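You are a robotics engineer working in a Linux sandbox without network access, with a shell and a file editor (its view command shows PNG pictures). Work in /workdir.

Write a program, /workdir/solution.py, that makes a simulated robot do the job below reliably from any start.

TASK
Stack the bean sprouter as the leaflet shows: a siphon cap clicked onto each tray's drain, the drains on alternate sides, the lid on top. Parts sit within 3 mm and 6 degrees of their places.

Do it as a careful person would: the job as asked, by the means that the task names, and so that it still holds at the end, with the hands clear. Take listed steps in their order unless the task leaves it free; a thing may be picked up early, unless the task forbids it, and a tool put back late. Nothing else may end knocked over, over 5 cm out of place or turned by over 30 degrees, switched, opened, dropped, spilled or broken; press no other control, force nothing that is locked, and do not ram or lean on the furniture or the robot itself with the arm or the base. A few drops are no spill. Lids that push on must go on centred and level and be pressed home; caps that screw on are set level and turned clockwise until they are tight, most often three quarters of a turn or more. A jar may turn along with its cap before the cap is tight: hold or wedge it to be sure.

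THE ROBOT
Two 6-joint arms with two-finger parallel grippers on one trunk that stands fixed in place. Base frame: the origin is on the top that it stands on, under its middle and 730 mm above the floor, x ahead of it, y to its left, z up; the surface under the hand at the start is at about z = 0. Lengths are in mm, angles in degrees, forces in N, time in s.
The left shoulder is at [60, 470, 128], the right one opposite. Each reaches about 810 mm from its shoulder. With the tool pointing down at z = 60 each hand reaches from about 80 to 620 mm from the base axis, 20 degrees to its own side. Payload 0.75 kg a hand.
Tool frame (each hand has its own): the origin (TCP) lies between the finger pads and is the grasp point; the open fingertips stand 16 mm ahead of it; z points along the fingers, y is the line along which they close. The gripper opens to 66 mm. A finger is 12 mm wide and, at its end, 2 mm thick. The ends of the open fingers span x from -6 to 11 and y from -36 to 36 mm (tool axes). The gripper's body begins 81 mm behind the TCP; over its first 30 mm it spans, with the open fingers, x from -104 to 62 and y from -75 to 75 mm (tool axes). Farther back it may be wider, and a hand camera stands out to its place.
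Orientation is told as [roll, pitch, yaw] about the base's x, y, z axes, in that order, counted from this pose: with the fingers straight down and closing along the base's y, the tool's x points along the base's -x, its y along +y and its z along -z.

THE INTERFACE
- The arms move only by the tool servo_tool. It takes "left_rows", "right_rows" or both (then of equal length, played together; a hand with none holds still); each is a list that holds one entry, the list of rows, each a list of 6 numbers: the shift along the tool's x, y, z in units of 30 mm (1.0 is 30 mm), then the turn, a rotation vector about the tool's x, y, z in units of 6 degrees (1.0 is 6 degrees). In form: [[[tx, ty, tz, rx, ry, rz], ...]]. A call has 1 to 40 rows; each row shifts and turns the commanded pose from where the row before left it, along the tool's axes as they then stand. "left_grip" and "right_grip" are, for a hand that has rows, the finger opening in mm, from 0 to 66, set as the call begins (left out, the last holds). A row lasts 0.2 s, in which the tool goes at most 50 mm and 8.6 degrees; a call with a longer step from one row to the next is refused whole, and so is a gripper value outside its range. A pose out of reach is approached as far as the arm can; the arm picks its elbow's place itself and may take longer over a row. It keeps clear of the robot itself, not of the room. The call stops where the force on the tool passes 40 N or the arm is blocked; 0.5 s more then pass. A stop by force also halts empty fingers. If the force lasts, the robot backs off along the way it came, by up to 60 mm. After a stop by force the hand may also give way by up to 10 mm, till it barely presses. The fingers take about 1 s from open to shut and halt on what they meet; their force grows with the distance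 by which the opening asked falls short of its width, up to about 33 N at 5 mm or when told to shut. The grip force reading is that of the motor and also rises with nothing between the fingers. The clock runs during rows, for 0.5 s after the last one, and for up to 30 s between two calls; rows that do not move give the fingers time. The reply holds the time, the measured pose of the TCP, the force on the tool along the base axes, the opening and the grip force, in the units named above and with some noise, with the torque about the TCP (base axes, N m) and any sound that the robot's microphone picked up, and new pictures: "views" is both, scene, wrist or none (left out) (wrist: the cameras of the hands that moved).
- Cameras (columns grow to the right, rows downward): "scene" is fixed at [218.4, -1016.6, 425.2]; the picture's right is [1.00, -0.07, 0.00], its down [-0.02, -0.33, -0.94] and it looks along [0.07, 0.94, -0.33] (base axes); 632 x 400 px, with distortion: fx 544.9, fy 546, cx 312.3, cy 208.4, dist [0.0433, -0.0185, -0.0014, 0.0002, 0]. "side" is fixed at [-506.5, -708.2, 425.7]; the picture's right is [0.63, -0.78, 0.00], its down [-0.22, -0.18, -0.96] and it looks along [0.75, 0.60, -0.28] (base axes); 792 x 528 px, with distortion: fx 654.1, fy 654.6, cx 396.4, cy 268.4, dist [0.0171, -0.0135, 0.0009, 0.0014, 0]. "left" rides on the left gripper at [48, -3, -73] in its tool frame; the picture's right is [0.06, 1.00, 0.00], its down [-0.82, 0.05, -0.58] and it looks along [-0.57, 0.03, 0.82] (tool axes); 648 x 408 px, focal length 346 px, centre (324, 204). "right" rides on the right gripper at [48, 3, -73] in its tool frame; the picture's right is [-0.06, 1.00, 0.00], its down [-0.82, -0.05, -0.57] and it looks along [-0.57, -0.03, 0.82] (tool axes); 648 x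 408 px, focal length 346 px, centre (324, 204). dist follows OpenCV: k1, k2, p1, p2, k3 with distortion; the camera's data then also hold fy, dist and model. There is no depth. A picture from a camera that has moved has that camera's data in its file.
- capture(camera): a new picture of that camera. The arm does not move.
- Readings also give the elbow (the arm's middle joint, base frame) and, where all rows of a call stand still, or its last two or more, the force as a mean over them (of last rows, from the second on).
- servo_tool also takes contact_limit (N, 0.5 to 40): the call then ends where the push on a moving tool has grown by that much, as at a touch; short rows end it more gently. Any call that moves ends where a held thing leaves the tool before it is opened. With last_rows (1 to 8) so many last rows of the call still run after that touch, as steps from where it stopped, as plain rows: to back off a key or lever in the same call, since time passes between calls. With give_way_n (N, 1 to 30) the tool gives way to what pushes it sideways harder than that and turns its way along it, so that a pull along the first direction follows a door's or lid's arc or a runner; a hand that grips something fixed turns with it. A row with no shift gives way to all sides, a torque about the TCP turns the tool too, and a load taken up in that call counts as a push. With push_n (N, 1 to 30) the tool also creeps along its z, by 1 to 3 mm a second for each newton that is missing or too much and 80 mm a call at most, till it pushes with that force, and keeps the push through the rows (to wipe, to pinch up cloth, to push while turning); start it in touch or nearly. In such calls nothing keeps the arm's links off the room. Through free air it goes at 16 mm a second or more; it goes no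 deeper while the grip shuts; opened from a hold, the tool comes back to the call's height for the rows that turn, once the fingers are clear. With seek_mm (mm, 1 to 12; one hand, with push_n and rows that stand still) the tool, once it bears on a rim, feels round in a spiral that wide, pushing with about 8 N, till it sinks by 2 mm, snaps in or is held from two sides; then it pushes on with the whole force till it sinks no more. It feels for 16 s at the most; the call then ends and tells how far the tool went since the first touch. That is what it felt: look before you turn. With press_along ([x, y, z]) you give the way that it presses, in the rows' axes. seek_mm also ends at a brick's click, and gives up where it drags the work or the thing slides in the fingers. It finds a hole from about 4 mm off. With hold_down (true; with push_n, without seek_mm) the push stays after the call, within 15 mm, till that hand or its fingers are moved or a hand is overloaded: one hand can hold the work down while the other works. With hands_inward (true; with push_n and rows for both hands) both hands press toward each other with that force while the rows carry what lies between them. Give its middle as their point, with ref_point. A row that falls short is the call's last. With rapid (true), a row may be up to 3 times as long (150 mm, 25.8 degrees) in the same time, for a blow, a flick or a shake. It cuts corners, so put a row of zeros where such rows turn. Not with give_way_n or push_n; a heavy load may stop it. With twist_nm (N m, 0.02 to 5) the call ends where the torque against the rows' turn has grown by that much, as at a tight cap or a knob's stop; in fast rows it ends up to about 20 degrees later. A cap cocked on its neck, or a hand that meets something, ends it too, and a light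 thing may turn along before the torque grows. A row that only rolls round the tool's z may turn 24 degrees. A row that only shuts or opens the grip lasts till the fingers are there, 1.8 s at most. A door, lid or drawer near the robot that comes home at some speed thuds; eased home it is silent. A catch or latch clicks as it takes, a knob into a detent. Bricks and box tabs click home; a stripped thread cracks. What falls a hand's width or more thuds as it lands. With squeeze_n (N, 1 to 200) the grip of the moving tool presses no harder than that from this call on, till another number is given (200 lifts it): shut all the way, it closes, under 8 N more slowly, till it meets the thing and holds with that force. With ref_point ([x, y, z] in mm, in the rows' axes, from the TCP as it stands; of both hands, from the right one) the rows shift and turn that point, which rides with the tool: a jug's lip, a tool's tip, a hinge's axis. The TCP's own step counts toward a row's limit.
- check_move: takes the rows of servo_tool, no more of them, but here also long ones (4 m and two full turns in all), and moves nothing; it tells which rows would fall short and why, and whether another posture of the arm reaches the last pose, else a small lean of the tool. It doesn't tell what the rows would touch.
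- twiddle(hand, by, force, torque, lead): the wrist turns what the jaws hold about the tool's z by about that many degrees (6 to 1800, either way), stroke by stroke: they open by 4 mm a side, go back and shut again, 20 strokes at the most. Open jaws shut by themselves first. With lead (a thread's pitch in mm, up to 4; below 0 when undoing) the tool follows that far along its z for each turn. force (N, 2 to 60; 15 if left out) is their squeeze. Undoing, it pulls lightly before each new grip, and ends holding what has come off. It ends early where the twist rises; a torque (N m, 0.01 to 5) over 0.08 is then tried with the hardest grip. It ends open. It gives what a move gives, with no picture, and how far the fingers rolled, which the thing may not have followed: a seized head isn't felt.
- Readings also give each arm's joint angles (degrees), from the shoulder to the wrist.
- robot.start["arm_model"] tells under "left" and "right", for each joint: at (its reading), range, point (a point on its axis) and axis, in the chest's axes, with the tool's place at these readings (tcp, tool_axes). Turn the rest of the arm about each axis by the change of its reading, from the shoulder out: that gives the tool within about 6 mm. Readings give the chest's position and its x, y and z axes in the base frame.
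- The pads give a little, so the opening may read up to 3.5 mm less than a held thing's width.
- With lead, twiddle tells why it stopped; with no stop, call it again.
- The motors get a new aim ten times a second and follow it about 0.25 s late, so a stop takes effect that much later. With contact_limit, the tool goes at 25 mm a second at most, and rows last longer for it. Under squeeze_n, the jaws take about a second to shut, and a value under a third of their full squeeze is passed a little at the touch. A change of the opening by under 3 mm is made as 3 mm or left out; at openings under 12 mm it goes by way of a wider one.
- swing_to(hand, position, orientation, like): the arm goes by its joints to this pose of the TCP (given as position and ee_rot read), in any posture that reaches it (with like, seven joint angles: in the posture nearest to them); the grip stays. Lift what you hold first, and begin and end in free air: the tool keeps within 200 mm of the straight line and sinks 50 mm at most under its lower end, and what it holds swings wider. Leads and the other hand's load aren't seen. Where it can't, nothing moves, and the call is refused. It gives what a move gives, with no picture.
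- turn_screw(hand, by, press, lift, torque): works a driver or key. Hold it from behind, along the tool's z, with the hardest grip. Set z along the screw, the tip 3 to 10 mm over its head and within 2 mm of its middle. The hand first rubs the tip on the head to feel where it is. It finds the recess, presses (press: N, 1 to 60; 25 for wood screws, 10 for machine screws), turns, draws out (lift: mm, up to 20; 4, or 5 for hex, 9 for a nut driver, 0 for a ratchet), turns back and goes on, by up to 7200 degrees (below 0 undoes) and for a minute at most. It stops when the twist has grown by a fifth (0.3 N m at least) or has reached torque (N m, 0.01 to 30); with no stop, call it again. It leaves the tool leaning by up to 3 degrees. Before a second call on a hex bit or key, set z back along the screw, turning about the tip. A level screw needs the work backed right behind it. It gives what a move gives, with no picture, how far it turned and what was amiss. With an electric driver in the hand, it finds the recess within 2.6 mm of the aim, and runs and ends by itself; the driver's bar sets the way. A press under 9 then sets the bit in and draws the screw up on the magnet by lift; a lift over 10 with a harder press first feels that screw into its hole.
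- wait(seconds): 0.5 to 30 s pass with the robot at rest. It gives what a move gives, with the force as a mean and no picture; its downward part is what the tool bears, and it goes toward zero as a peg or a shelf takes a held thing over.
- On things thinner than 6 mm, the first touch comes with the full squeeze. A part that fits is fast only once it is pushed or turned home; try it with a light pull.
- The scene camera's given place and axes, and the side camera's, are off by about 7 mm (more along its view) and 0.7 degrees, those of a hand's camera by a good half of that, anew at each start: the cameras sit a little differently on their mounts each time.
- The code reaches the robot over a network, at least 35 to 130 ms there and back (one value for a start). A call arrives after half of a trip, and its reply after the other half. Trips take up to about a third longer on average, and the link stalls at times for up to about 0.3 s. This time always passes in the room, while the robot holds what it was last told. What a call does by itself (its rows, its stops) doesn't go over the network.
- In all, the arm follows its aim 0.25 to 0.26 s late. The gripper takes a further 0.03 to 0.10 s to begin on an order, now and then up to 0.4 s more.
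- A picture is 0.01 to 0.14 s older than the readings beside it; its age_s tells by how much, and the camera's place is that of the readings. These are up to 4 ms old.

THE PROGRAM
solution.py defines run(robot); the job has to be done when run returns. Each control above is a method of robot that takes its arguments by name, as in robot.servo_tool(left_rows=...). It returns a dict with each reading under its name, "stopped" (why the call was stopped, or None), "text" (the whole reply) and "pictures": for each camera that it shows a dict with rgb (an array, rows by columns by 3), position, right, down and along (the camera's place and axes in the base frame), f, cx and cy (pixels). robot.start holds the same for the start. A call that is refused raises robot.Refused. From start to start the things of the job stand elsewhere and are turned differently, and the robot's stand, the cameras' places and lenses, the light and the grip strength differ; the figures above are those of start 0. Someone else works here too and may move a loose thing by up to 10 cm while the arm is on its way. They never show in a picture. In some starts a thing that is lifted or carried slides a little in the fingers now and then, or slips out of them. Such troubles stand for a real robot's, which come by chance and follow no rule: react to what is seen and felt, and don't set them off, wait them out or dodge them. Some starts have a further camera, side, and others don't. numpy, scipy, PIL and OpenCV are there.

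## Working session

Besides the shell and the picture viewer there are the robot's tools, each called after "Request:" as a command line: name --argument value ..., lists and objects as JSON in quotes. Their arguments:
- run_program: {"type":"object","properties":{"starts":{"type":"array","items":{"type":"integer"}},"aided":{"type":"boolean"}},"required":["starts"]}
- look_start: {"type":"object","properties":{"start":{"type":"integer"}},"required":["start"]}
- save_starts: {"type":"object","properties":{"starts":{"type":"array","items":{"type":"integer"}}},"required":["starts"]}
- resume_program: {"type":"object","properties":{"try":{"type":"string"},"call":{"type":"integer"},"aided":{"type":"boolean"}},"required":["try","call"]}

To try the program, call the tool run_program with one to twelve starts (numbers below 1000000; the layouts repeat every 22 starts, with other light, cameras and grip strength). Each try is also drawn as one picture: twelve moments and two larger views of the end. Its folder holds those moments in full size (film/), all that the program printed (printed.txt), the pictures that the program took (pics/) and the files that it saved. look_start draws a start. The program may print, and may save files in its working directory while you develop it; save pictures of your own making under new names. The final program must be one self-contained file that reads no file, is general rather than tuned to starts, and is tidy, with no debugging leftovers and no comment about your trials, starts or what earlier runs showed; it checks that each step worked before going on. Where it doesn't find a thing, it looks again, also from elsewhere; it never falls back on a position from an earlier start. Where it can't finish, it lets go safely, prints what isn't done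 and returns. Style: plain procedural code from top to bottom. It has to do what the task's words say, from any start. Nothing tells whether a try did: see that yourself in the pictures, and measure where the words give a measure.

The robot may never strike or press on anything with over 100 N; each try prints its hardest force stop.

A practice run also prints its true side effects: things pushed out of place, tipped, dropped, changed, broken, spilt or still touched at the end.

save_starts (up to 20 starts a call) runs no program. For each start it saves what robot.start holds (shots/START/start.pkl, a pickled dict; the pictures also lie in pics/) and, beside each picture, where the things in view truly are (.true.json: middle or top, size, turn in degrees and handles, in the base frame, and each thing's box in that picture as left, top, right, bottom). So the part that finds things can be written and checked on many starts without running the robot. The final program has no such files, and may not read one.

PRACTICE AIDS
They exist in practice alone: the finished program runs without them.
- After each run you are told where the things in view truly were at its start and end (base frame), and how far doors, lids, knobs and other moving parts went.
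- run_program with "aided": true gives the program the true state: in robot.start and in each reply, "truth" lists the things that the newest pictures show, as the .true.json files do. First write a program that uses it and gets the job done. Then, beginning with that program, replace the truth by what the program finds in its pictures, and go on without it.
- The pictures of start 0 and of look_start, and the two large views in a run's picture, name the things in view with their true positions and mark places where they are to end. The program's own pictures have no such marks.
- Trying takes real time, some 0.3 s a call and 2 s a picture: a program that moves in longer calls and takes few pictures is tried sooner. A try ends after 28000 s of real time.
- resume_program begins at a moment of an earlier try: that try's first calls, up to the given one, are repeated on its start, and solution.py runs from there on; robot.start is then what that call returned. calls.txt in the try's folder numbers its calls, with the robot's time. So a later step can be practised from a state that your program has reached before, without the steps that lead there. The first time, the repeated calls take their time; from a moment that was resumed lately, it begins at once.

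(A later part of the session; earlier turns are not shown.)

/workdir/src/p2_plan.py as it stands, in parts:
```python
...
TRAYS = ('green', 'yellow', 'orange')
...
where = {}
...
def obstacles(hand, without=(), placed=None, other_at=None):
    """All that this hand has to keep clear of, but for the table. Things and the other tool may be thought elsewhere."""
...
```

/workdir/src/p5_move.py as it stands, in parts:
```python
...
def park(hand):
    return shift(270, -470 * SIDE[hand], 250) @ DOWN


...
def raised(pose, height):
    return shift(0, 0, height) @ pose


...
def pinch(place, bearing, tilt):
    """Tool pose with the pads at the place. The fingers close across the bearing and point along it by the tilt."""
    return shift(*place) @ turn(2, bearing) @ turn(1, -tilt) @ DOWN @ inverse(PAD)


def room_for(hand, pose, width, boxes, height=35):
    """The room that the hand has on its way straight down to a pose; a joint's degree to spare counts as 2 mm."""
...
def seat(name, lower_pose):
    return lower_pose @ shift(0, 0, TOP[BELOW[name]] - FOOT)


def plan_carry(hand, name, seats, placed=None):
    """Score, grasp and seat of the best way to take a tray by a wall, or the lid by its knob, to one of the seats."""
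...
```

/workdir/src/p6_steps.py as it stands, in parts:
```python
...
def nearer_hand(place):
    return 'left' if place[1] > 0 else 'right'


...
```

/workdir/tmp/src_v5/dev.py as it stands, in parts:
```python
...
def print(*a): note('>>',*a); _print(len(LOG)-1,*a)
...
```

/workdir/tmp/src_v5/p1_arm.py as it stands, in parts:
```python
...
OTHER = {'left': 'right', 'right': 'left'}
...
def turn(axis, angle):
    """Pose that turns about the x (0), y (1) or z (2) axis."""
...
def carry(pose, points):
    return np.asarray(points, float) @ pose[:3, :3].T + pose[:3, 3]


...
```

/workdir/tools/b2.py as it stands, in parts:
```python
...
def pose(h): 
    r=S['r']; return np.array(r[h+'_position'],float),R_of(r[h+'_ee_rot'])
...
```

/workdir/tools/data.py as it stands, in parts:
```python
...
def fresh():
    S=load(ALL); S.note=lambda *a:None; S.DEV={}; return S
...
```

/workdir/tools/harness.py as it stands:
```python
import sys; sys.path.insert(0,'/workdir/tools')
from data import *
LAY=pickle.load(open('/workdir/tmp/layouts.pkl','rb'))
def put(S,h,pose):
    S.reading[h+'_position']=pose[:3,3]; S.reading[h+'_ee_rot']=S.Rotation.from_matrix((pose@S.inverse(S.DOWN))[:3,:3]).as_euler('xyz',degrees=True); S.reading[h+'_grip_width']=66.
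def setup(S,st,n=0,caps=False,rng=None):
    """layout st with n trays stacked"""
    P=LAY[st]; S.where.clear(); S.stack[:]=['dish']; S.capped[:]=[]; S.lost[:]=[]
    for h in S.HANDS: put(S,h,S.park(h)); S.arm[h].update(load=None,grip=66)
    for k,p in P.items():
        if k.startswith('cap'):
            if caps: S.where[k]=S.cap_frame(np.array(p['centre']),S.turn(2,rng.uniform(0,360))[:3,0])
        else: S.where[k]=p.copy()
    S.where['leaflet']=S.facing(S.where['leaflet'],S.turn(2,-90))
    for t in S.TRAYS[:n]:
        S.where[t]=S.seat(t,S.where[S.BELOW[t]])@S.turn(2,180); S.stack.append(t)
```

Request:
run_program --starts '[41,35,44,45,46,47,49,53,56,59,61,65]' --aided true

```text
start 41: the program ran to its end; ended at 922 s after 414 calls; force stops 0; side effects: none; picture: runs/032_start41/film.png
truly, at the start (base frame, mm): sprouter drip dish middle [287.0, 12.0, 23.0], turned 172.0 degrees; green sprouting tray middle [160.0, 155.0, 23.0], turned -3.0 degrees; yellow sprouting tray middle [273.0, 377.0, 23.0], turned -136.0 degrees; orange sprouting tray middle [229.0, -142.0, 23.0], turned -5.0 degrees; vented sprouter lid middle [311.0, -378.0, 15.0], turned 174.0 degrees; siphon cap middle [364.0, -83.0, 9.0], turned 14.0 degrees; siphon cap middle [417.0, -254.0, 9.0], turned 30.0 degrees; siphon cap middle [252.0, -209.0, 9.0], turned -101.0 degrees; leaflet middle [519.0, 57.0, 133.0], turned -88.0 degrees; peg rack middle [252.0, -268.0, 9.0], turned -82.0 degrees
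truly, at the end (base frame, mm): sprouter drip dish middle [286.0, 12.0, 23.0], turned 172.0 degrees; green sprouting tray middle [287.0, 12.0, 62.0], turned -8.0 degrees; yellow sprouting tray middle [285.0, 11.0, 102.0], turned 172.0 degrees; orange sprouting tray middle [284.0, 11.0, 142.0], turned -8.0 degrees; vented sprouter lid middle [311.0, -378.0, 15.0], turned 174.0 degrees; siphon cap middle [241.0, 17.0, 100.0], turned 43.0 degrees; siphon cap middle [331.0, 5.0, 60.0], turned 158.0 degrees; siphon cap middle [329.0, 4.0, 141.0], turned -105.0 degrees; peg rack middle [252.0, -268.0, 9.0], turned -82.0 degrees; red plug middle [245.0, -670.0, 8.0], turned -90.0 degrees; red lead middle [124.0, -710.0, 3.0]
60 Trying again: the left arm was stopped: stopped in row 1 (left hand): the held thing left the tool; the commanded pose is now the measured one.
412 Trying again: no hand has room to press the cap.
414 Trying again: no hand has room to press the cap.
414 Trying again: no hand has room to press the cap.
414 Trying again: no hand has room to press the cap.
414 Trying again: no hand has room to press the cap.
414 Trying again: no hand has room to press the cap.
414 Trying again: no hand has room to press the cap.
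414 Trying again: no hand has room to press the cap.
414 Giving up: it went wrong 8 times. Not done: click a cap into the orange tray; put the lid on; clear the hands.

start 35: the program ran to its end; ended at 852 s after 380 calls; force stops 0; side effects: none; picture: runs/032_start35/film.png
truly, at the start (base frame, mm): sprouter drip dish middle [283.0, -2.0, 23.0], turned -1.0 degrees; green sprouting tray middle [160.0, 188.0, 23.0], turned -102.0 degrees; yellow sprouting tray middle [317.0, 458.0, 23.0], turned 89.0 degrees; orange sprouting tray middle [274.0, -152.0, 23.0], turned -1.0 degrees; vented sprouter lid middle [427.0, -296.0, 15.0], turned -88.0 degrees; siphon cap middle [168.0, -134.0, 9.0], turned 99.0 degrees; siphon cap middle [167.0, -357.0, 9.0], turned -158.0 degrees; siphon cap middle [387.0, -6.0, 9.0], turned -172.0 degrees; leaflet middle [525.0, 107.0, 133.0], turned -87.0 degrees; peg rack middle [278.0, -278.0, 9.0], turned -90.0 degrees
truly, at the end (base frame, mm): sprouter drip dish middle [283.0, -3.0, 23.0], turned -1.0 degrees; green sprouting tray middle [282.0, -3.0, 62.0], turned -1.0 degrees; yellow sprouting tray middle [282.0, -3.0, 102.0], turned 179.0 degrees; orange sprouting tray middle [281.0, -2.0, 142.0], turned -1.0 degrees; vented sprouter lid middle [427.0, -296.0, 15.0], turned -88.0 degrees; siphon cap middle [237.0, -2.0, 100.0], turned -107.0 degrees; siphon cap middle [326.0, -2.0, 141.0], turned -87.0 degrees; siphon cap middle [327.0, -4.0, 60.0], turned 160.0 degrees; peg rack middle [278.0, -278.0, 9.0], turned -90.0 degrees; red plug middle [245.0, -670.0, 8.0], turned -90.0 degrees; red plug middle [245.0, -750.0, 8.0], turned -90.0 degrees; red lead middle [124.0, -710.0, 3.0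]
377 Trying again: no hand has room to press the cap.
380 Trying again: no hand has room to press the cap.
380 Trying again: no hand has room to press the cap.
380 Trying again: no hand has room to press the cap.
380 Trying again: no hand has room to press the cap.
380 Trying again: no hand has room to press the cap.
380 Trying again: no hand has room to press the cap.
380 Trying again: no hand has room to press the cap.
380 Giving up: it went wrong 8 times. Not done: click a cap into the orange tray; put the lid on; clear the hands.

start 44: the program ran to its end; ended at 924 s after 448 calls; force stops 0; side effects: none; picture: runs/032_start44/film.png
truly, at the start (base frame, mm): sprouter drip dish middle [234.0, 12.0, 23.0], turned -96.0 degrees; green sprouting tray middle [270.0, 222.0, 23.0], turned 108.0 degrees; yellow sprouting tray middle [277.0, 425.0, 23.0], turned 146.0 degrees; orange sprouting tray middle [323.0, -176.0, 23.0], turned 4.0 degrees; vented sprouter lid middle [461.0, -394.0, 15.0], turned -126.0 degrees; siphon cap middle [161.0, -363.0, 9.0], turned 109.0 degrees; siphon cap middle [156.0, -197.0, 9.0], turned -35.0 degrees; siphon cap middle [143.0, -295.0, 9.0], turned 27.0 degrees; peg rack middle [278.0, -278.0, 9.0], turned -90.0 degrees; leaflet middle [525.0, -16.0, 133.0], turned -92.0 degrees
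truly, at the end (base frame, mm): sprouter drip dish middle [234.0, 11.0, 23.0], turned -96.0 degrees; green sprouting tray middle [235.0, 10.0, 62.0], turned -96.0 degrees; yellow sprouting tray middle [235.0, 9.0, 102.0], turned 84.0 degrees; orange sprouting tray middle [235.0, 10.0, 142.0], turned -96.0 degrees; vented sprouter lid middle [235.0, 11.0, 174.0], turned -96.0 degrees; siphon cap middle [230.0, -35.0, 140.0], turned -120.0 degrees; siphon cap middle [230.0, -35.0, 60.0], turned 174.0 degrees; siphon cap middle [240.0, 54.0, 100.0], turned -128.0 degrees; red plug middle [245.0, -670.0, 8.0], turned -90.0 degrees; peg rack middle [278.0, -278.0, 9.0], turned -90.0 degrees; red plug middle [245.0, -750.0, 8.0], turned -90.0 degrees; red lead middle [124.0, -710.0, 3.0]
271 Trying again: orange is not where it was.
448 The sprouter is stacked.

start 45: the program ran to its end; ended at 911 s after 419 calls; force stops 0; side effects: none; picture: runs/032_start45/film.png
truly, at the start (base frame, mm): sprouter drip dish middle [221.0, 3.0, 23.0], turned 165.0 degrees; green sprouting tray middle [277.0, 182.0, 23.0], turned -30.0 degrees; yellow sprouting tray middle [364.0, 403.0, 23.0], turned -31.0 degrees; orange sprouting tray middle [153.0, -151.0, 23.0], turned 179.0 degrees; vented sprouter lid middle [361.0, -450.0, 15.0], turned -161.0 degrees; siphon cap middle [299.0, -280.0, 14.0], turned 22.0 degrees; siphon cap middle [367.0, -52.0, 9.0], turned 53.0 degrees; siphon cap middle [167.0, -356.0, 9.0], turned -7.0 degrees; leaflet middle [539.0, -32.0, 133.0], turned -101.0 degrees; peg rack middle [219.0, -291.0, 9.0], turned -83.0 degrees
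truly, at the end (base frame, mm): sprouter drip dish middle [222.0, 3.0, 23.0], turned 165.0 degrees; green sprouting tray middle [223.0, 2.0, 62.0], turned 165.0 degrees; yellow sprouting tray middle [223.0, 1.0, 102.0], turned -15.0 degrees; orange sprouting tray middle [223.0, 2.0, 142.0], turned 165.0 degrees; vented sprouter lid middle [224.0, 2.0, 174.0], turned 165.0 degrees; siphon cap middle [179.0, 14.0, 140.0], turned 94.0 degrees; siphon cap middle [179.0, 13.0, 60.0], turned -94.0 degrees; peg rack middle [218.0, -292.0, 9.0], turned -83.0 degrees; red plug middle [245.0, -670.0, 8.0], turned -90.0 degrees; red plug middle [245.0, -750.0, 8.0], turned -90.0 degrees; red lead middle [124.0, -710.0, 3.0]
362 Trying again: lid is not where it was.
419 The sprouter is stacked.

start 46: the program ran to its end; ended at 965 s after 440 calls; force stops 0; side effects: none; picture: runs/032_start46/film.png
truly, at the start (base frame, mm): sprouter drip dish middle [245.0, -49.0, 23.0], turned -138.0 degrees; green sprouting tray middle [179.0, 131.0, 23.0], turned 1.0 degrees; yellow sprouting tray middle [420.0, 280.0, 23.0], turned 45.0 degrees; orange sprouting tray middle [298.0, -230.0, 23.0], turned 178.0 degrees; vented sprouter lid middle [337.0, -488.0, 15.0], turned 143.0 degrees; siphon cap middle [202.0, -416.0, 9.0], turned -39.0 degrees; siphon cap middle [190.0, -315.0, 9.0], turned 170.0 degrees; siphon cap middle [237.0, -374.0, 9.0], turned 178.0 degrees; peg rack middle [278.0, -328.0, 9.0], turned -90.0 degrees; leaflet middle [540.0, -81.0, 133.0], turned -87.0 degrees; red plug middle [245.0, -720.0, 8.0], turned -90.0 degrees
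truly, at the end (base frame, mm): sprouter drip dish middle [243.0, -48.0, 23.0], turned -137.0 degrees; green sprouting tray middle [243.0, -48.0, 62.0], turned -137.0 degrees; yellow sprouting tray middle [243.0, -48.0, 102.0], turned 42.0 degrees; orange sprouting tray middle [244.0, -47.0, 142.0], turned -138.0 degrees; vented sprouter lid middle [244.0, -47.0, 174.0], turned -138.0 degrees; siphon cap middle [210.0, -77.0, 140.0], turned -103.0 degrees; siphon cap middle [277.0, -18.0, 100.0], turned 86.0 degrees; siphon cap middle [210.0, -79.0, 60.0], turned -125.0 degrees; peg rack middle [278.0, -328.0, 9.0], turned -90.0 degrees; red plug middle [245.0, -720.0, 8.0], turned -90.0 degrees; red lead middle [124.0, -760.0, 3.0]; red plug middle [245.0, -800.0, 8.0], turned -90.0 degrees
440 The sprouter is stacked.

start 47: the program ran to its end; ended at 1056 s after 493 calls; force stops 1, the hardest at 60 N; side effects: none; picture: runs/032_start47/film.png
truly, at the start (base frame, mm): sprouter drip dish middle [296.0, 5.0, 23.0], turned -71.0 degrees; green sprouting tray middle [296.0, 185.0, 23.0], turned -5.0 degrees; yellow sprouting tray middle [294.0, 371.0, 23.0], turned -156.0 degrees; orange sprouting tray middle [239.0, -182.0, 23.0], turned 1.0 degrees; vented sprouter lid middle [364.0, -416.0, 15.0], turned 157.0 degrees; siphon cap middle [186.0, -297.0, 9.0], turned -163.0 degrees; siphon cap middle [382.0, -168.0, 9.0], turned -153.0 degrees; siphon cap middle [190.0, -375.0, 9.0], turned 62.0 degrees; leaflet middle [543.0, -5.0, 133.0], turned -94.0 degrees; peg rack middle [278.0, -278.0, 9.0], turned -90.0 degrees
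truly, at the end (base frame, mm): sprouter drip dish middle [303.0, 6.0, 23.0], turned -68.0 degrees; green sprouting tray middle [302.0, 5.0, 62.0], turned -68.0 degrees; yellow sprouting tray middle [303.0, 5.0, 102.0], turned 112.0 degrees; orange sprouting tray middle [303.0, 5.0, 142.0], turned -69.0 degrees; vented sprouter lid middle [302.0, 6.0, 174.0], turned 111.0 degrees; siphon cap middle [319.0, -36.0, 60.0], turned 16.0 degrees; peg rack middle [278.0, -278.0, 9.0], turned -90.0 degrees; red plug middle [245.0, -670.0, 8.0], turned -90.0 degrees; red lead middle [124.0, -710.0, 3.0]; red plug middle [245.0, -750.0, 8.0], turned -90.0 degrees
81 Trying again: the green does not go into its seat.
493 The sprouter is stacked.

start 49: the program ran to its end; ended at 857 s after 417 calls; force stops 0; side effects: none; picture: runs/032_start49/film.png
truly, at the start (base frame, mm): sprouter drip dish middle [230.0, -21.0, 23.0], turned -95.0 degrees; green sprouting tray middle [211.0, 204.0, 23.0], turned 178.0 degrees; yellow sprouting tray middle [293.0, 388.0, 23.0], turned 157.0 degrees; orange sprouting tray middle [175.0, -225.0, 23.0], turned 174.0 degrees; vented sprouter lid middle [269.0, -434.0, 15.0], turned -174.0 degrees; siphon cap middle [400.0, -344.0, 9.0], turned -38.0 degrees; siphon cap middle [247.0, -526.0, 9.0], turned 110.0 degrees; siphon cap middle [178.0, -336.0, 9.0], turned -23.0 degrees; leaflet middle [534.0, -26.0, 133.0], turned -108.0 degrees; peg rack middle [314.0, -334.0, 9.0], turned -90.0 degrees
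truly, at the end (base frame, mm): sprouter drip dish middle [231.0, -21.0, 23.0], turned -94.0 degrees; green sprouting tray middle [230.0, -22.0, 62.0], turned -94.0 degrees; yellow sprouting tray middle [231.0, -23.0, 102.0], turned 86.0 degrees; orange sprouting tray middle [231.0, -22.0, 142.0], turned -95.0 degrees; vented sprouter lid middle [230.0, -22.0, 174.0], turned -95.0 degrees; siphon cap middle [227.0, -66.0, 60.0], turned -16.0 degrees; siphon cap middle [235.0, 22.0, 100.0], turned 25.0 degrees; peg rack middle [313.0, -334.0, 9.0], turned -90.0 degrees; red plug middle [245.0, -720.0, 8.0], turned -90.0 degrees; red lead middle [124.0, -760.0, 3.0]
417 The sprouter is stacked.

start 53: the program ran to its end; ended at 936 s after 475 calls; force stops 0; side effects: none; picture: runs/032_start53/film.png
truly, at the start (base frame, mm): sprouter drip dish middle [267.0, -24.0, 23.0], turned 7.0 degrees; green sprouting tray middle [327.0, 175.0, 23.0], turned 108.0 degrees; yellow sprouting tray middle [253.0, 388.0, 23.0], turned -28.0 degrees; orange sprouting tray middle [259.0, -180.0, 23.0], turned -1.0 degrees; vented sprouter lid middle [297.0, -446.0, 15.0], turned 119.0 degrees; siphon cap middle [179.0, -373.0, 9.0], turned -170.0 degrees; siphon cap middle [384.0, -218.0, 9.0], turned -85.0 degrees; siphon cap middle [400.0, -281.0, 9.0], turned 115.0 degrees; leaflet middle [547.0, -21.0, 133.0], turned -97.0 degrees; peg rack middle [278.0, -278.0, 9.0], turned -90.0 degrees
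truly, at the end (base frame, mm): sprouter drip dish middle [268.0, -24.0, 23.0], turned 7.0 degrees; green sprouting tray middle [268.0, -25.0, 62.0], turned -173.0 degrees; yellow sprouting tray middle [269.0, -24.0, 102.0], turned 7.0 degrees; orange sprouting tray middle [269.0, -25.0, 142.0], turned -173.0 degrees; vented sprouter lid middle [268.0, -25.0, 174.0], turned -173.0 degrees; siphon cap middle [314.0, -19.0, 100.0], turned -84.0 degrees; siphon cap middle [224.0, -31.0, 60.0], turned -34.0 degrees; peg rack middle [278.0, -278.0, 9.0], turned -90.0 degrees; red plug middle [245.0, -670.0, 8.0], turned -90.0 degrees; red plug middle [245.0, -750.0, 8.0], turned -90.0 degrees; red lead middle [124.0, -710.0, 3.0]
475 The sprouter is stacked.

start 56: the program ran to its end; ended at 1057 s after 468 calls; force stops 0; side effects: none; picture: runs/032_start56/film.png
truly, at the start (base frame, mm): sprouter drip dish middle [187.0, -32.0, 23.0], turned -79.0 degrees; green sprouting tray middle [279.0, 133.0, 23.0], turned 7.0 degrees; yellow sprouting tray middle [273.0, 352.0, 23.0], turned 46.0 degrees; orange sprouting tray middle [288.0, -219.0, 23.0], turned -12.0 degrees; vented sprouter lid middle [269.0, -488.0, 15.0], turned -70.0 degrees; siphon cap middle [173.0, -152.0, 9.0], turned -62.0 degrees; siphon cap middle [176.0, -264.0, 9.0], turned 69.0 degrees; siphon cap middle [136.0, -208.0, 9.0], turned -109.0 degrees; leaflet middle [526.0, 38.0, 133.0], turned -82.0 degrees; peg rack middle [278.0, -328.0, 9.0], turned -90.0 degrees; red plug middle [245.0, -720.0, 8.0], turned -90.0 degrees
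truly, at the end (base frame, mm): sprouter drip dish middle [188.0, -32.0, 23.0], turned -80.0 degrees; green sprouting tray middle [188.0, -33.0, 62.0], turned -80.0 degrees; yellow sprouting tray middle [188.0, -33.0, 102.0], turned 99.0 degrees; orange sprouting tray middle [190.0, -34.0, 142.0], turned -81.0 degrees; vented sprouter lid middle [190.0, -34.0, 174.0], turned -81.0 degrees; siphon cap middle [197.0, -78.0, 140.0], turned 114.0 degrees; siphon cap middle [181.0, 11.0, 100.0], turned -124.0 degrees; siphon cap middle [196.0, -77.0, 60.0], turned -120.0 degrees; peg rack middle [278.0, -328.0, 9.0], turned -90.0 degrees; red plug middle [245.0, -720.0, 8.0], turned -90.0 degrees; red lead middle [124.0, -760.0, 3.0]; red plug middle [245.0, -800.0, 8.0], turned -90.0 degrees
167 Trying again: the left arm was stopped: stopped in row 8 (left hand): the held thing left the tool; the commanded pose is now the measured one.
193 Trying again: the left arm was stopped: stopped in row 6 (left hand): the held thing left the tool; the commanded pose is now the measured one.
468 The sprouter is stacked.

start 59: the program ran to its end; ended at 1073 s after 490 calls; force stops 0; side effects: none; picture: runs/032_start59/film.png
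truly, at the start (base frame, mm): sprouter drip dish middle [258.0, 10.0, 23.0], turned -90.0 degrees; green sprouting tray middle [250.0, 192.0, 23.0], turned -24.0 degrees; yellow sprouting tray middle [317.0, 441.0, 23.0], turned 126.0 degrees; orange sprouting tray middle [266.0, -169.0, 23.0], turned 173.0 degrees; vented sprouter lid middle [370.0, -419.0, 15.0], turned 123.0 degrees; siphon cap middle [170.0, -306.0, 19.0], turned -118.0 degrees; siphon cap middle [151.0, 14.0, 9.0], turned -48.0 degrees; siphon cap middle [378.0, -155.0, 9.0], turned 49.0 degrees; leaflet middle [537.0, -13.0, 133.0], turned -98.0 degrees; peg rack middle [156.0, -292.0, 9.0], turned -100.0 degrees
truly, at the end (base frame, mm): sprouter drip dish middle [258.0, 10.0, 23.0], turned -90.0 degrees; green sprouting tray middle [259.0, 11.0, 62.0], turned -90.0 degrees; yellow sprouting tray middle [259.0, 12.0, 102.0], turned 90.0 degrees; orange sprouting tray middle [260.0, 12.0, 142.0], turned -90.0 degrees; vented sprouter lid middle [260.0, 11.0, 174.0], turned 90.0 degrees; siphon cap middle [260.0, -33.0, 140.0], turned 77.0 degrees; siphon cap middle [259.0, -34.0, 60.0], turned -21.0 degrees; siphon cap middle [259.0, 57.0, 100.0], turned -146.0 degrees; red plug middle [245.0, -670.0, 8.0], turned -90.0 degrees; peg rack middle [156.0, -292.0, 9.0], turned -100.0 degrees; red plug middle [245.0, -750.0, 8.0], turned -90.0 degrees; red lead middle [124.0, -710.0, 3.0]
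51 Trying again: green is not where it was.
490 The sprouter is stacked.

start 61: the program ran to its end; ended at 988 s after 458 calls; force stops 0; side effects: none; picture: runs/032_start61/film.png
truly, at the start (base frame, mm): sprouter drip dish middle [265.0, 11.0, 23.0], turned -110.0 degrees; green sprouting tray middle [69.0, 167.0, 23.0], turned -156.0 degrees; yellow sprouting tray middle [308.0, 383.0, 23.0], turned -54.0 degrees; orange sprouting tray middle [291.0, -157.0, 23.0], turned 2.0 degrees; vented sprouter lid middle [380.0, -428.0, 15.0], turned -59.0 degrees; siphon cap middle [244.0, -247.0, 9.0], turned 90.0 degrees; siphon cap middle [162.0, -271.0, 9.0], turned 97.0 degrees; siphon cap middle [412.0, -223.0, 9.0], turned -170.0 degrees; peg rack middle [274.0, -294.0, 9.0], turned -86.0 degrees; leaflet middle [539.0, 36.0, 133.0], turned -87.0 degrees
truly, at the end (base frame, mm): sprouter drip dish middle [266.0, 9.0, 23.0], turned -109.0 degrees; green sprouting tray middle [267.0, 9.0, 62.0], turned -110.0 degrees; yellow sprouting tray middle [266.0, 11.0, 102.0], turned 70.0 degrees; orange sprouting tray middle [266.0, 11.0, 142.0], turned -109.0 degrees; vented sprouter lid middle [267.0, 10.0, 174.0], turned 71.0 degrees; siphon cap middle [281.0, 53.0, 100.0], turned -81.0 degrees; siphon cap middle [252.0, -33.0, 60.0], turned -174.0 degrees; siphon cap middle [251.0, -32.0, 140.0], turned 25.0 degrees; peg rack middle [274.0, -294.0, 9.0], turned -86.0 degrees; red plug middle [245.0, -670.0, 8.0], turned -90.0 degrees; red plug middle [245.0, -750.0, 8.0], turned -90.0 degrees; red lead middle [124.0, -710.0, 3.0]
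210 Trying again: cap2 is not where it was.
458 The sprouter is stacked.

start 65: the program ran to its end; ended at 907 s after 412 calls; force stops 0; side effects: none; picture: runs/032_start65/film.png
truly, at the start (base frame, mm): sprouter drip dish middle [172.0, 25.0, 23.0], turned -121.0 degrees; green sprouting tray middle [288.0, 254.0, 23.0], turned 19.0 degrees; yellow sprouting tray middle [352.0, 439.0, 23.0], turned 144.0 degrees; orange sprouting tray middle [256.0, -153.0, 23.0], turned 170.0 degrees; vented sprouter lid middle [256.0, -456.0, 15.0], turned 69.0 degrees; siphon cap middle [424.0, -268.0, 9.0], turned -164.0 degrees; siphon cap middle [158.0, -296.0, 9.0], turned -103.0 degrees; siphon cap middle [131.0, -219.0, 9.0], turned -25.0 degrees; leaflet middle [551.0, 12.0, 133.0], turned -94.0 degrees; peg rack middle [278.0, -278.0, 9.0], turned -90.0 degrees
truly, at the end (base frame, mm): sprouter drip dish middle [173.0, 25.0, 23.0], turned -122.0 degrees; green sprouting tray middle [172.0, 25.0, 62.0], turned -122.0 degrees; yellow sprouting tray middle [173.0, 25.0, 102.0], turned 58.0 degrees; orange sprouting tray middle [173.0, 26.0, 142.0], turned -122.0 degrees; vented sprouter lid middle [173.0, 26.0, 174.0], turned 58.0 degrees; siphon cap middle [197.0, 63.0, 100.0], turned 114.0 degrees; siphon cap middle [149.0, -13.0, 60.0], turned -1.0 degrees; siphon cap middle [149.0, -12.0, 140.0], turned -123.0 degrees; peg rack middle [278.0, -278.0, 9.0], turned -90.0 degrees; red plug middle [245.0, -670.0, 8.0], turned -90.0 degrees; red plug middle [245.0, -750.0, 8.0], turned -90.0 degrees; red lead middle [124.0, -710.0, 3.0]
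412 The sprouter is stacked.
```

```bash
cd /workdir && export OMP_NUM_THREADS=1 && cat > tmp/t3.py <<'EOF'
import sys; sys.path.insert(0,'/workdir/tools')
from harness import *
S=fresh()
for st in range(int(sys.argv[1]),22,2):
    setup(S,st,0); row='%2d'%st; pose=S.seat('green',S.where['dish']); W=dict(S.where)
    for first in (pose,pose@S.turn(2,180)):
        S.where.update(W)
        layers = [S.raised(first, 40 * k) @ S.turn(2, 180 * k) for k in range(3)]
        scores = [S.plan_carry(S.nearer_hand(S.where[tray][:3, 3]), tray, [layers[k]], dict(zip(S.TRAYS[:k], layers)))[0] for k, tray in enumerate(S.TRAYS)]
        R=[]
        for k,t in enumerate(S.TRAYS):
            S.where[t]=layers[k]; d=S.carry(layers[k],S.DRAIN)
            R.append('/'.join('%d'%max(S.room_for(h,S.pinch(d+18*S.UP,b,0),0,S.obstacles(h,other_at=S.park(S.OTHER[h])),55) for b in range(0,360,15)) for h in ('right','left')))
        row+=' | carry %s press %s stretch %d'%(np.round(scores).astype(int),' '.join(R),np.linalg.norm(d[:2]-[60,-470]))
    print(row,flush=True)
EOF
(python3 tmp/t3.py 0 > tmp/o1.txt & python3 tmp/t3.py 1 > tmp/o2.txt; wait); sort -n tmp/o1.txt tmp/o2.txt; sed -n 1,30p runs/032_start47/notes.txt; grep -n '!!' runs/032_start47/notes.txt; tail -22 runs/032_start56/notes.txt
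```

```text
 0 | carry [22 24 19] press 18/18 -1/18 18/-1 stretch 468 | carry [25 22 16] press 17/18 18/18 -1/18 stretch 556
 1 | carry [22 24 24] press 19/19 19/19 19/19 stretch 498 | carry [25 23 12] press 19/19 19/19 19/12 stretch 504
 2 | carry [22 25 20] press 19/-1 19/19 19/-1 stretch 419 | carry [24 22 15] press 19/19 19/-1 19/-1 stretch 501
 3 | carry [24 24 17] press 19/-1 -1/19 19/-1 stretch 499 | carry [22 23 14] press 2/19 19/-1 -1/19 stretch 562
 4 | carry [18 22 20] press 19/19 15/19 -1/19 stretch 531 | carry [16 24 24] press 19/19 19/19 -1/19 stretch 539
 5 | carry [24 24 24] press 18/7 18/18 18/-1 stretch 436 | carry [24 22 23] press 18/18 18/-1 5/18 stretch 523
 6 | carry [22 21 18] press 19/19 19/19 19/11 stretch 488 | carry [25 21 12] press 19/19 19/19 19/19 stretch 481
 7 | carry [15 23 23] press 19/-1 -1/19 19/-1 stretch 481 | carry [15 20 20] press 1/19 19/-1 -1/19 stretch 563
 8 | carry [21 24 23] press 19/-1 -1/19 19/-1 stretch 471 | carry [22 21 20] press 19/19 19/-1 -1/19 stretch 552
 9 | carry [23 18 19] press 18/18 18/18 16/-1 stretch 517 | carry [23 23 13] press 18/18 18/-1 18/3 stretch 470
10 | carry [25 24 23] press 19/19 -1/19 19/19 stretch 460 | carry [23 22 25] press 19/19 19/19 -1/19 stretch 548
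11 | carry [22 22 22] press -1/18 18/18 -1/18 stretch 570 | carry [25 24 20] press 18/18 -1/18 18/18 stretch 480
12 | carry [24 23 24] press 19/3 19/19 19/-1 stretch 416 | carry [23 24 24] press 19/19 19/-1 19/19 stretch 496
13 | carry [23 22 25] press 19/19 19/19 -1/-1 stretch 538 | carry [21 24 14] press 19/19 17/8 19/19 stretch 501
14 | carry [23 24 23] press 18/18 18/18 18/18 stretch 444 | carry [24 23 24] press 18/18 18/18 -1/18 stretch 534
15 | carry [24 24 20] press 19/19 -1/19 19/-1 stretch 477 | carry [23 21 23] press 7/19 19/10 -1/19 stretch 561
16 | carry [22 20 14] press 18/18 18/18 18/18 stretch 491 | carry [24 20 25] press 18/18 18/18 -1/18 stretch 525
17 | carry [24 21 21] press 18/18 -1/18 18/-1 stretch 477 | carry [22 24 21] press -1/18 18/18 -1/18 stretch 567
18 | carry [22 24 12] press 5/19 19/19 -1/19 stretch 562 | carry [24 23 24] press 19/19 -1/19 7/19 stretch 522
19 | carry [22 22 12] press 18/18 -1/18 10/18 stretch 521 | carry [24 21 24] press 18/18 18/18 -1/-1 stretch 547
20 | carry [24 22 18] press 19/19 19/19 19/19 stretch 474 | carry [21 24 25] press 19/19 19/19 19/19 stretch 490
21 | carry [23 24 24] press 19/19 -1/19 19/19 stretch 464 | carry [24 22 20] press 19/19 19/19 -1/19 stretch 550
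0 == find the parts
46 == stack the green tray
48 look green [ 0.7 -1. -0. 0. -0.1 -0.1] 0.73 0.73 2.4
48 plan left 24 [ 0. 53.5 35. ] 0
51 above [-1.6 -0.7 -0.2 0.4 0. 0. ] 0.95 0.26
57 grip green 2.3 [ 0.6 0.3 -0. ]
59 ref [-1.4 0.4 1.3 -0.1 0.1 -0.2] 0.99 0.99
61 part [-2.7 3.1 31.6 0.4 0.4 -0.5] 0.86 'gap 32.4'
65 part [-0.8 -0.3 10.3 0.2 -0.5 -0.1] 0.89 'gap 11.0'
67 part [ 1.2 0.1 11.3 0.3 -0.8 -0.1] 0.87 'gap 12.6'
69 part [ 0.7 -0. 6.8 0.1 -0.5 -0.2] 0.89 'gap 7.6'
72 part [ 0.9 2. 2.3 1. -0.5 -0.1] 0.93 'gap 3.9'
76 part [ 3.1 1.2 3.5 0.4 -3. 0.3] 0.91 'gap 7.8'
81 part [ 4.8 3.2 4.5 0.1 -3. 0.2] 0.91 'gap 8.6'
81 >> Trying again: the green does not go into its seat.
93 look green [ 1.3 -1. 0.1 0. -0.4 0.9] 0.75 0.75 2.2
93 plan left 25 [ 0. 53.5 35. ] 0
96 above [-1.5 -0.8 -0.3 0.6 0.2 0. ] 0.92 0.26
103 grip green 2.3 [-0. 0.1 0.9]
105 ref [ 1.3 -5.9 -0. -0. 0.1 2.5] 1.0 1.0
107 part [-1.7 3.1 31.9 0.6 0.4 0.6] 0.91 'gap 32.9'
111 part [-1.9 -0.2 10.3 0.1 0.5 0.2] 0.91 'gap 11.1'
115 part [ 1.6 -0.2 12.6 0.2 -0.8 -0. ] 0.93 'gap 13.9'
117 part [ 1. -0.5 3. -0.1 0.1 -0.1] 0.92 'gap 3.2'
120 part [ 1.9 2.8 2.4 0. -0.5 0.2] 0.9 'gap 3.1'
123 part [ 1.5 3.1 1. 0.1 -0.3 0.3] 0.99 'gap 2.5'
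123 == click a cap into the green tray
128 inspect cap0 [ 391. -165.4 9.2] [-1.6 0.4 -0.5 0.5 1.4 0. ] vote 0.86 0.98
132 above cap [-0.5 1.2 0.1] axis 1 'vote -0.01' 0.99
138 grip cap0 17.2 [-1.8 -0.1 2.3]
47:200 !! snap
80:312 !! snap
99:366 !! stopped in row 1 right hand: the force on the tool passed its limit at 60 N the reading
115:417 !! snap
397 hole None
397 on drain right 1.0 T[ 0.4 0.2 -14.5] t0
406 !! snap
406 pressed 4 [ 0.4 2.3 -4.7] {'' 'snap'} [0.6 6.9 22.5] None T[ 0.4 0.2 -15.5] t1
407 == put the lid on
411 look lid [ 1.1 -0.1 -0.4 0.4 -0. -0. ] 1.01 0.96 0.3
411 plan right 24 [ 0. 0. 20.] 0
414 above [ 0.9 0.7 -0.3 -0.8 0.1 -0. ] 1.0 0.37
422 grip lid 15.1 [-0.4 0.4 1.2]
424 ref [-0.8 -1.3 1.3 0. -0. -0.7] 0.43 0.4
426 part [ 3.4 4.1 28. -2.3 0.8 0.1] 0.75 'gap 31.2'
430 part [-2. 0.2 11.7 -0.5 -0.2 -0.1] 0.75 'gap 12.4'
437 part [-0.6 -0.1 12. -0.4 -0.8 -0. ] 0.7 'gap 13.4'
440 part [ 0.7 -1. 1.1 0.2 0.4 -0.2] 0.68 'gap 1.8'
441 base [[196.4 -36. ] 0.42 [197.6 -34.9] 0.38] T[188. -32.] -1:-1 -1:-2 -1:-2 -1:-2 z176
443 part [ 0.6 -0.9 0.9 0.3 0.4 -0.1] 0.72 'gap 1.6'
462 base [[197. -35.3] 0.45 [197.7 -35. ] 0.38] T[188. -32.] 0:-1 0:-1 2:-2 2:-2 z174
462 part [-0.6 -3.6 -1.6 -1.2 0.1 0. ] 0.75 'gap 2.6'
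462 off [ 0.5 -0.9 -0.3]
465 part [-1.1 -3.7 -1.7 -1. 0.2 0.1] 0.82 'gap 2.8'
465 == clear the hands
468 >> The sprouter is stacked.
```

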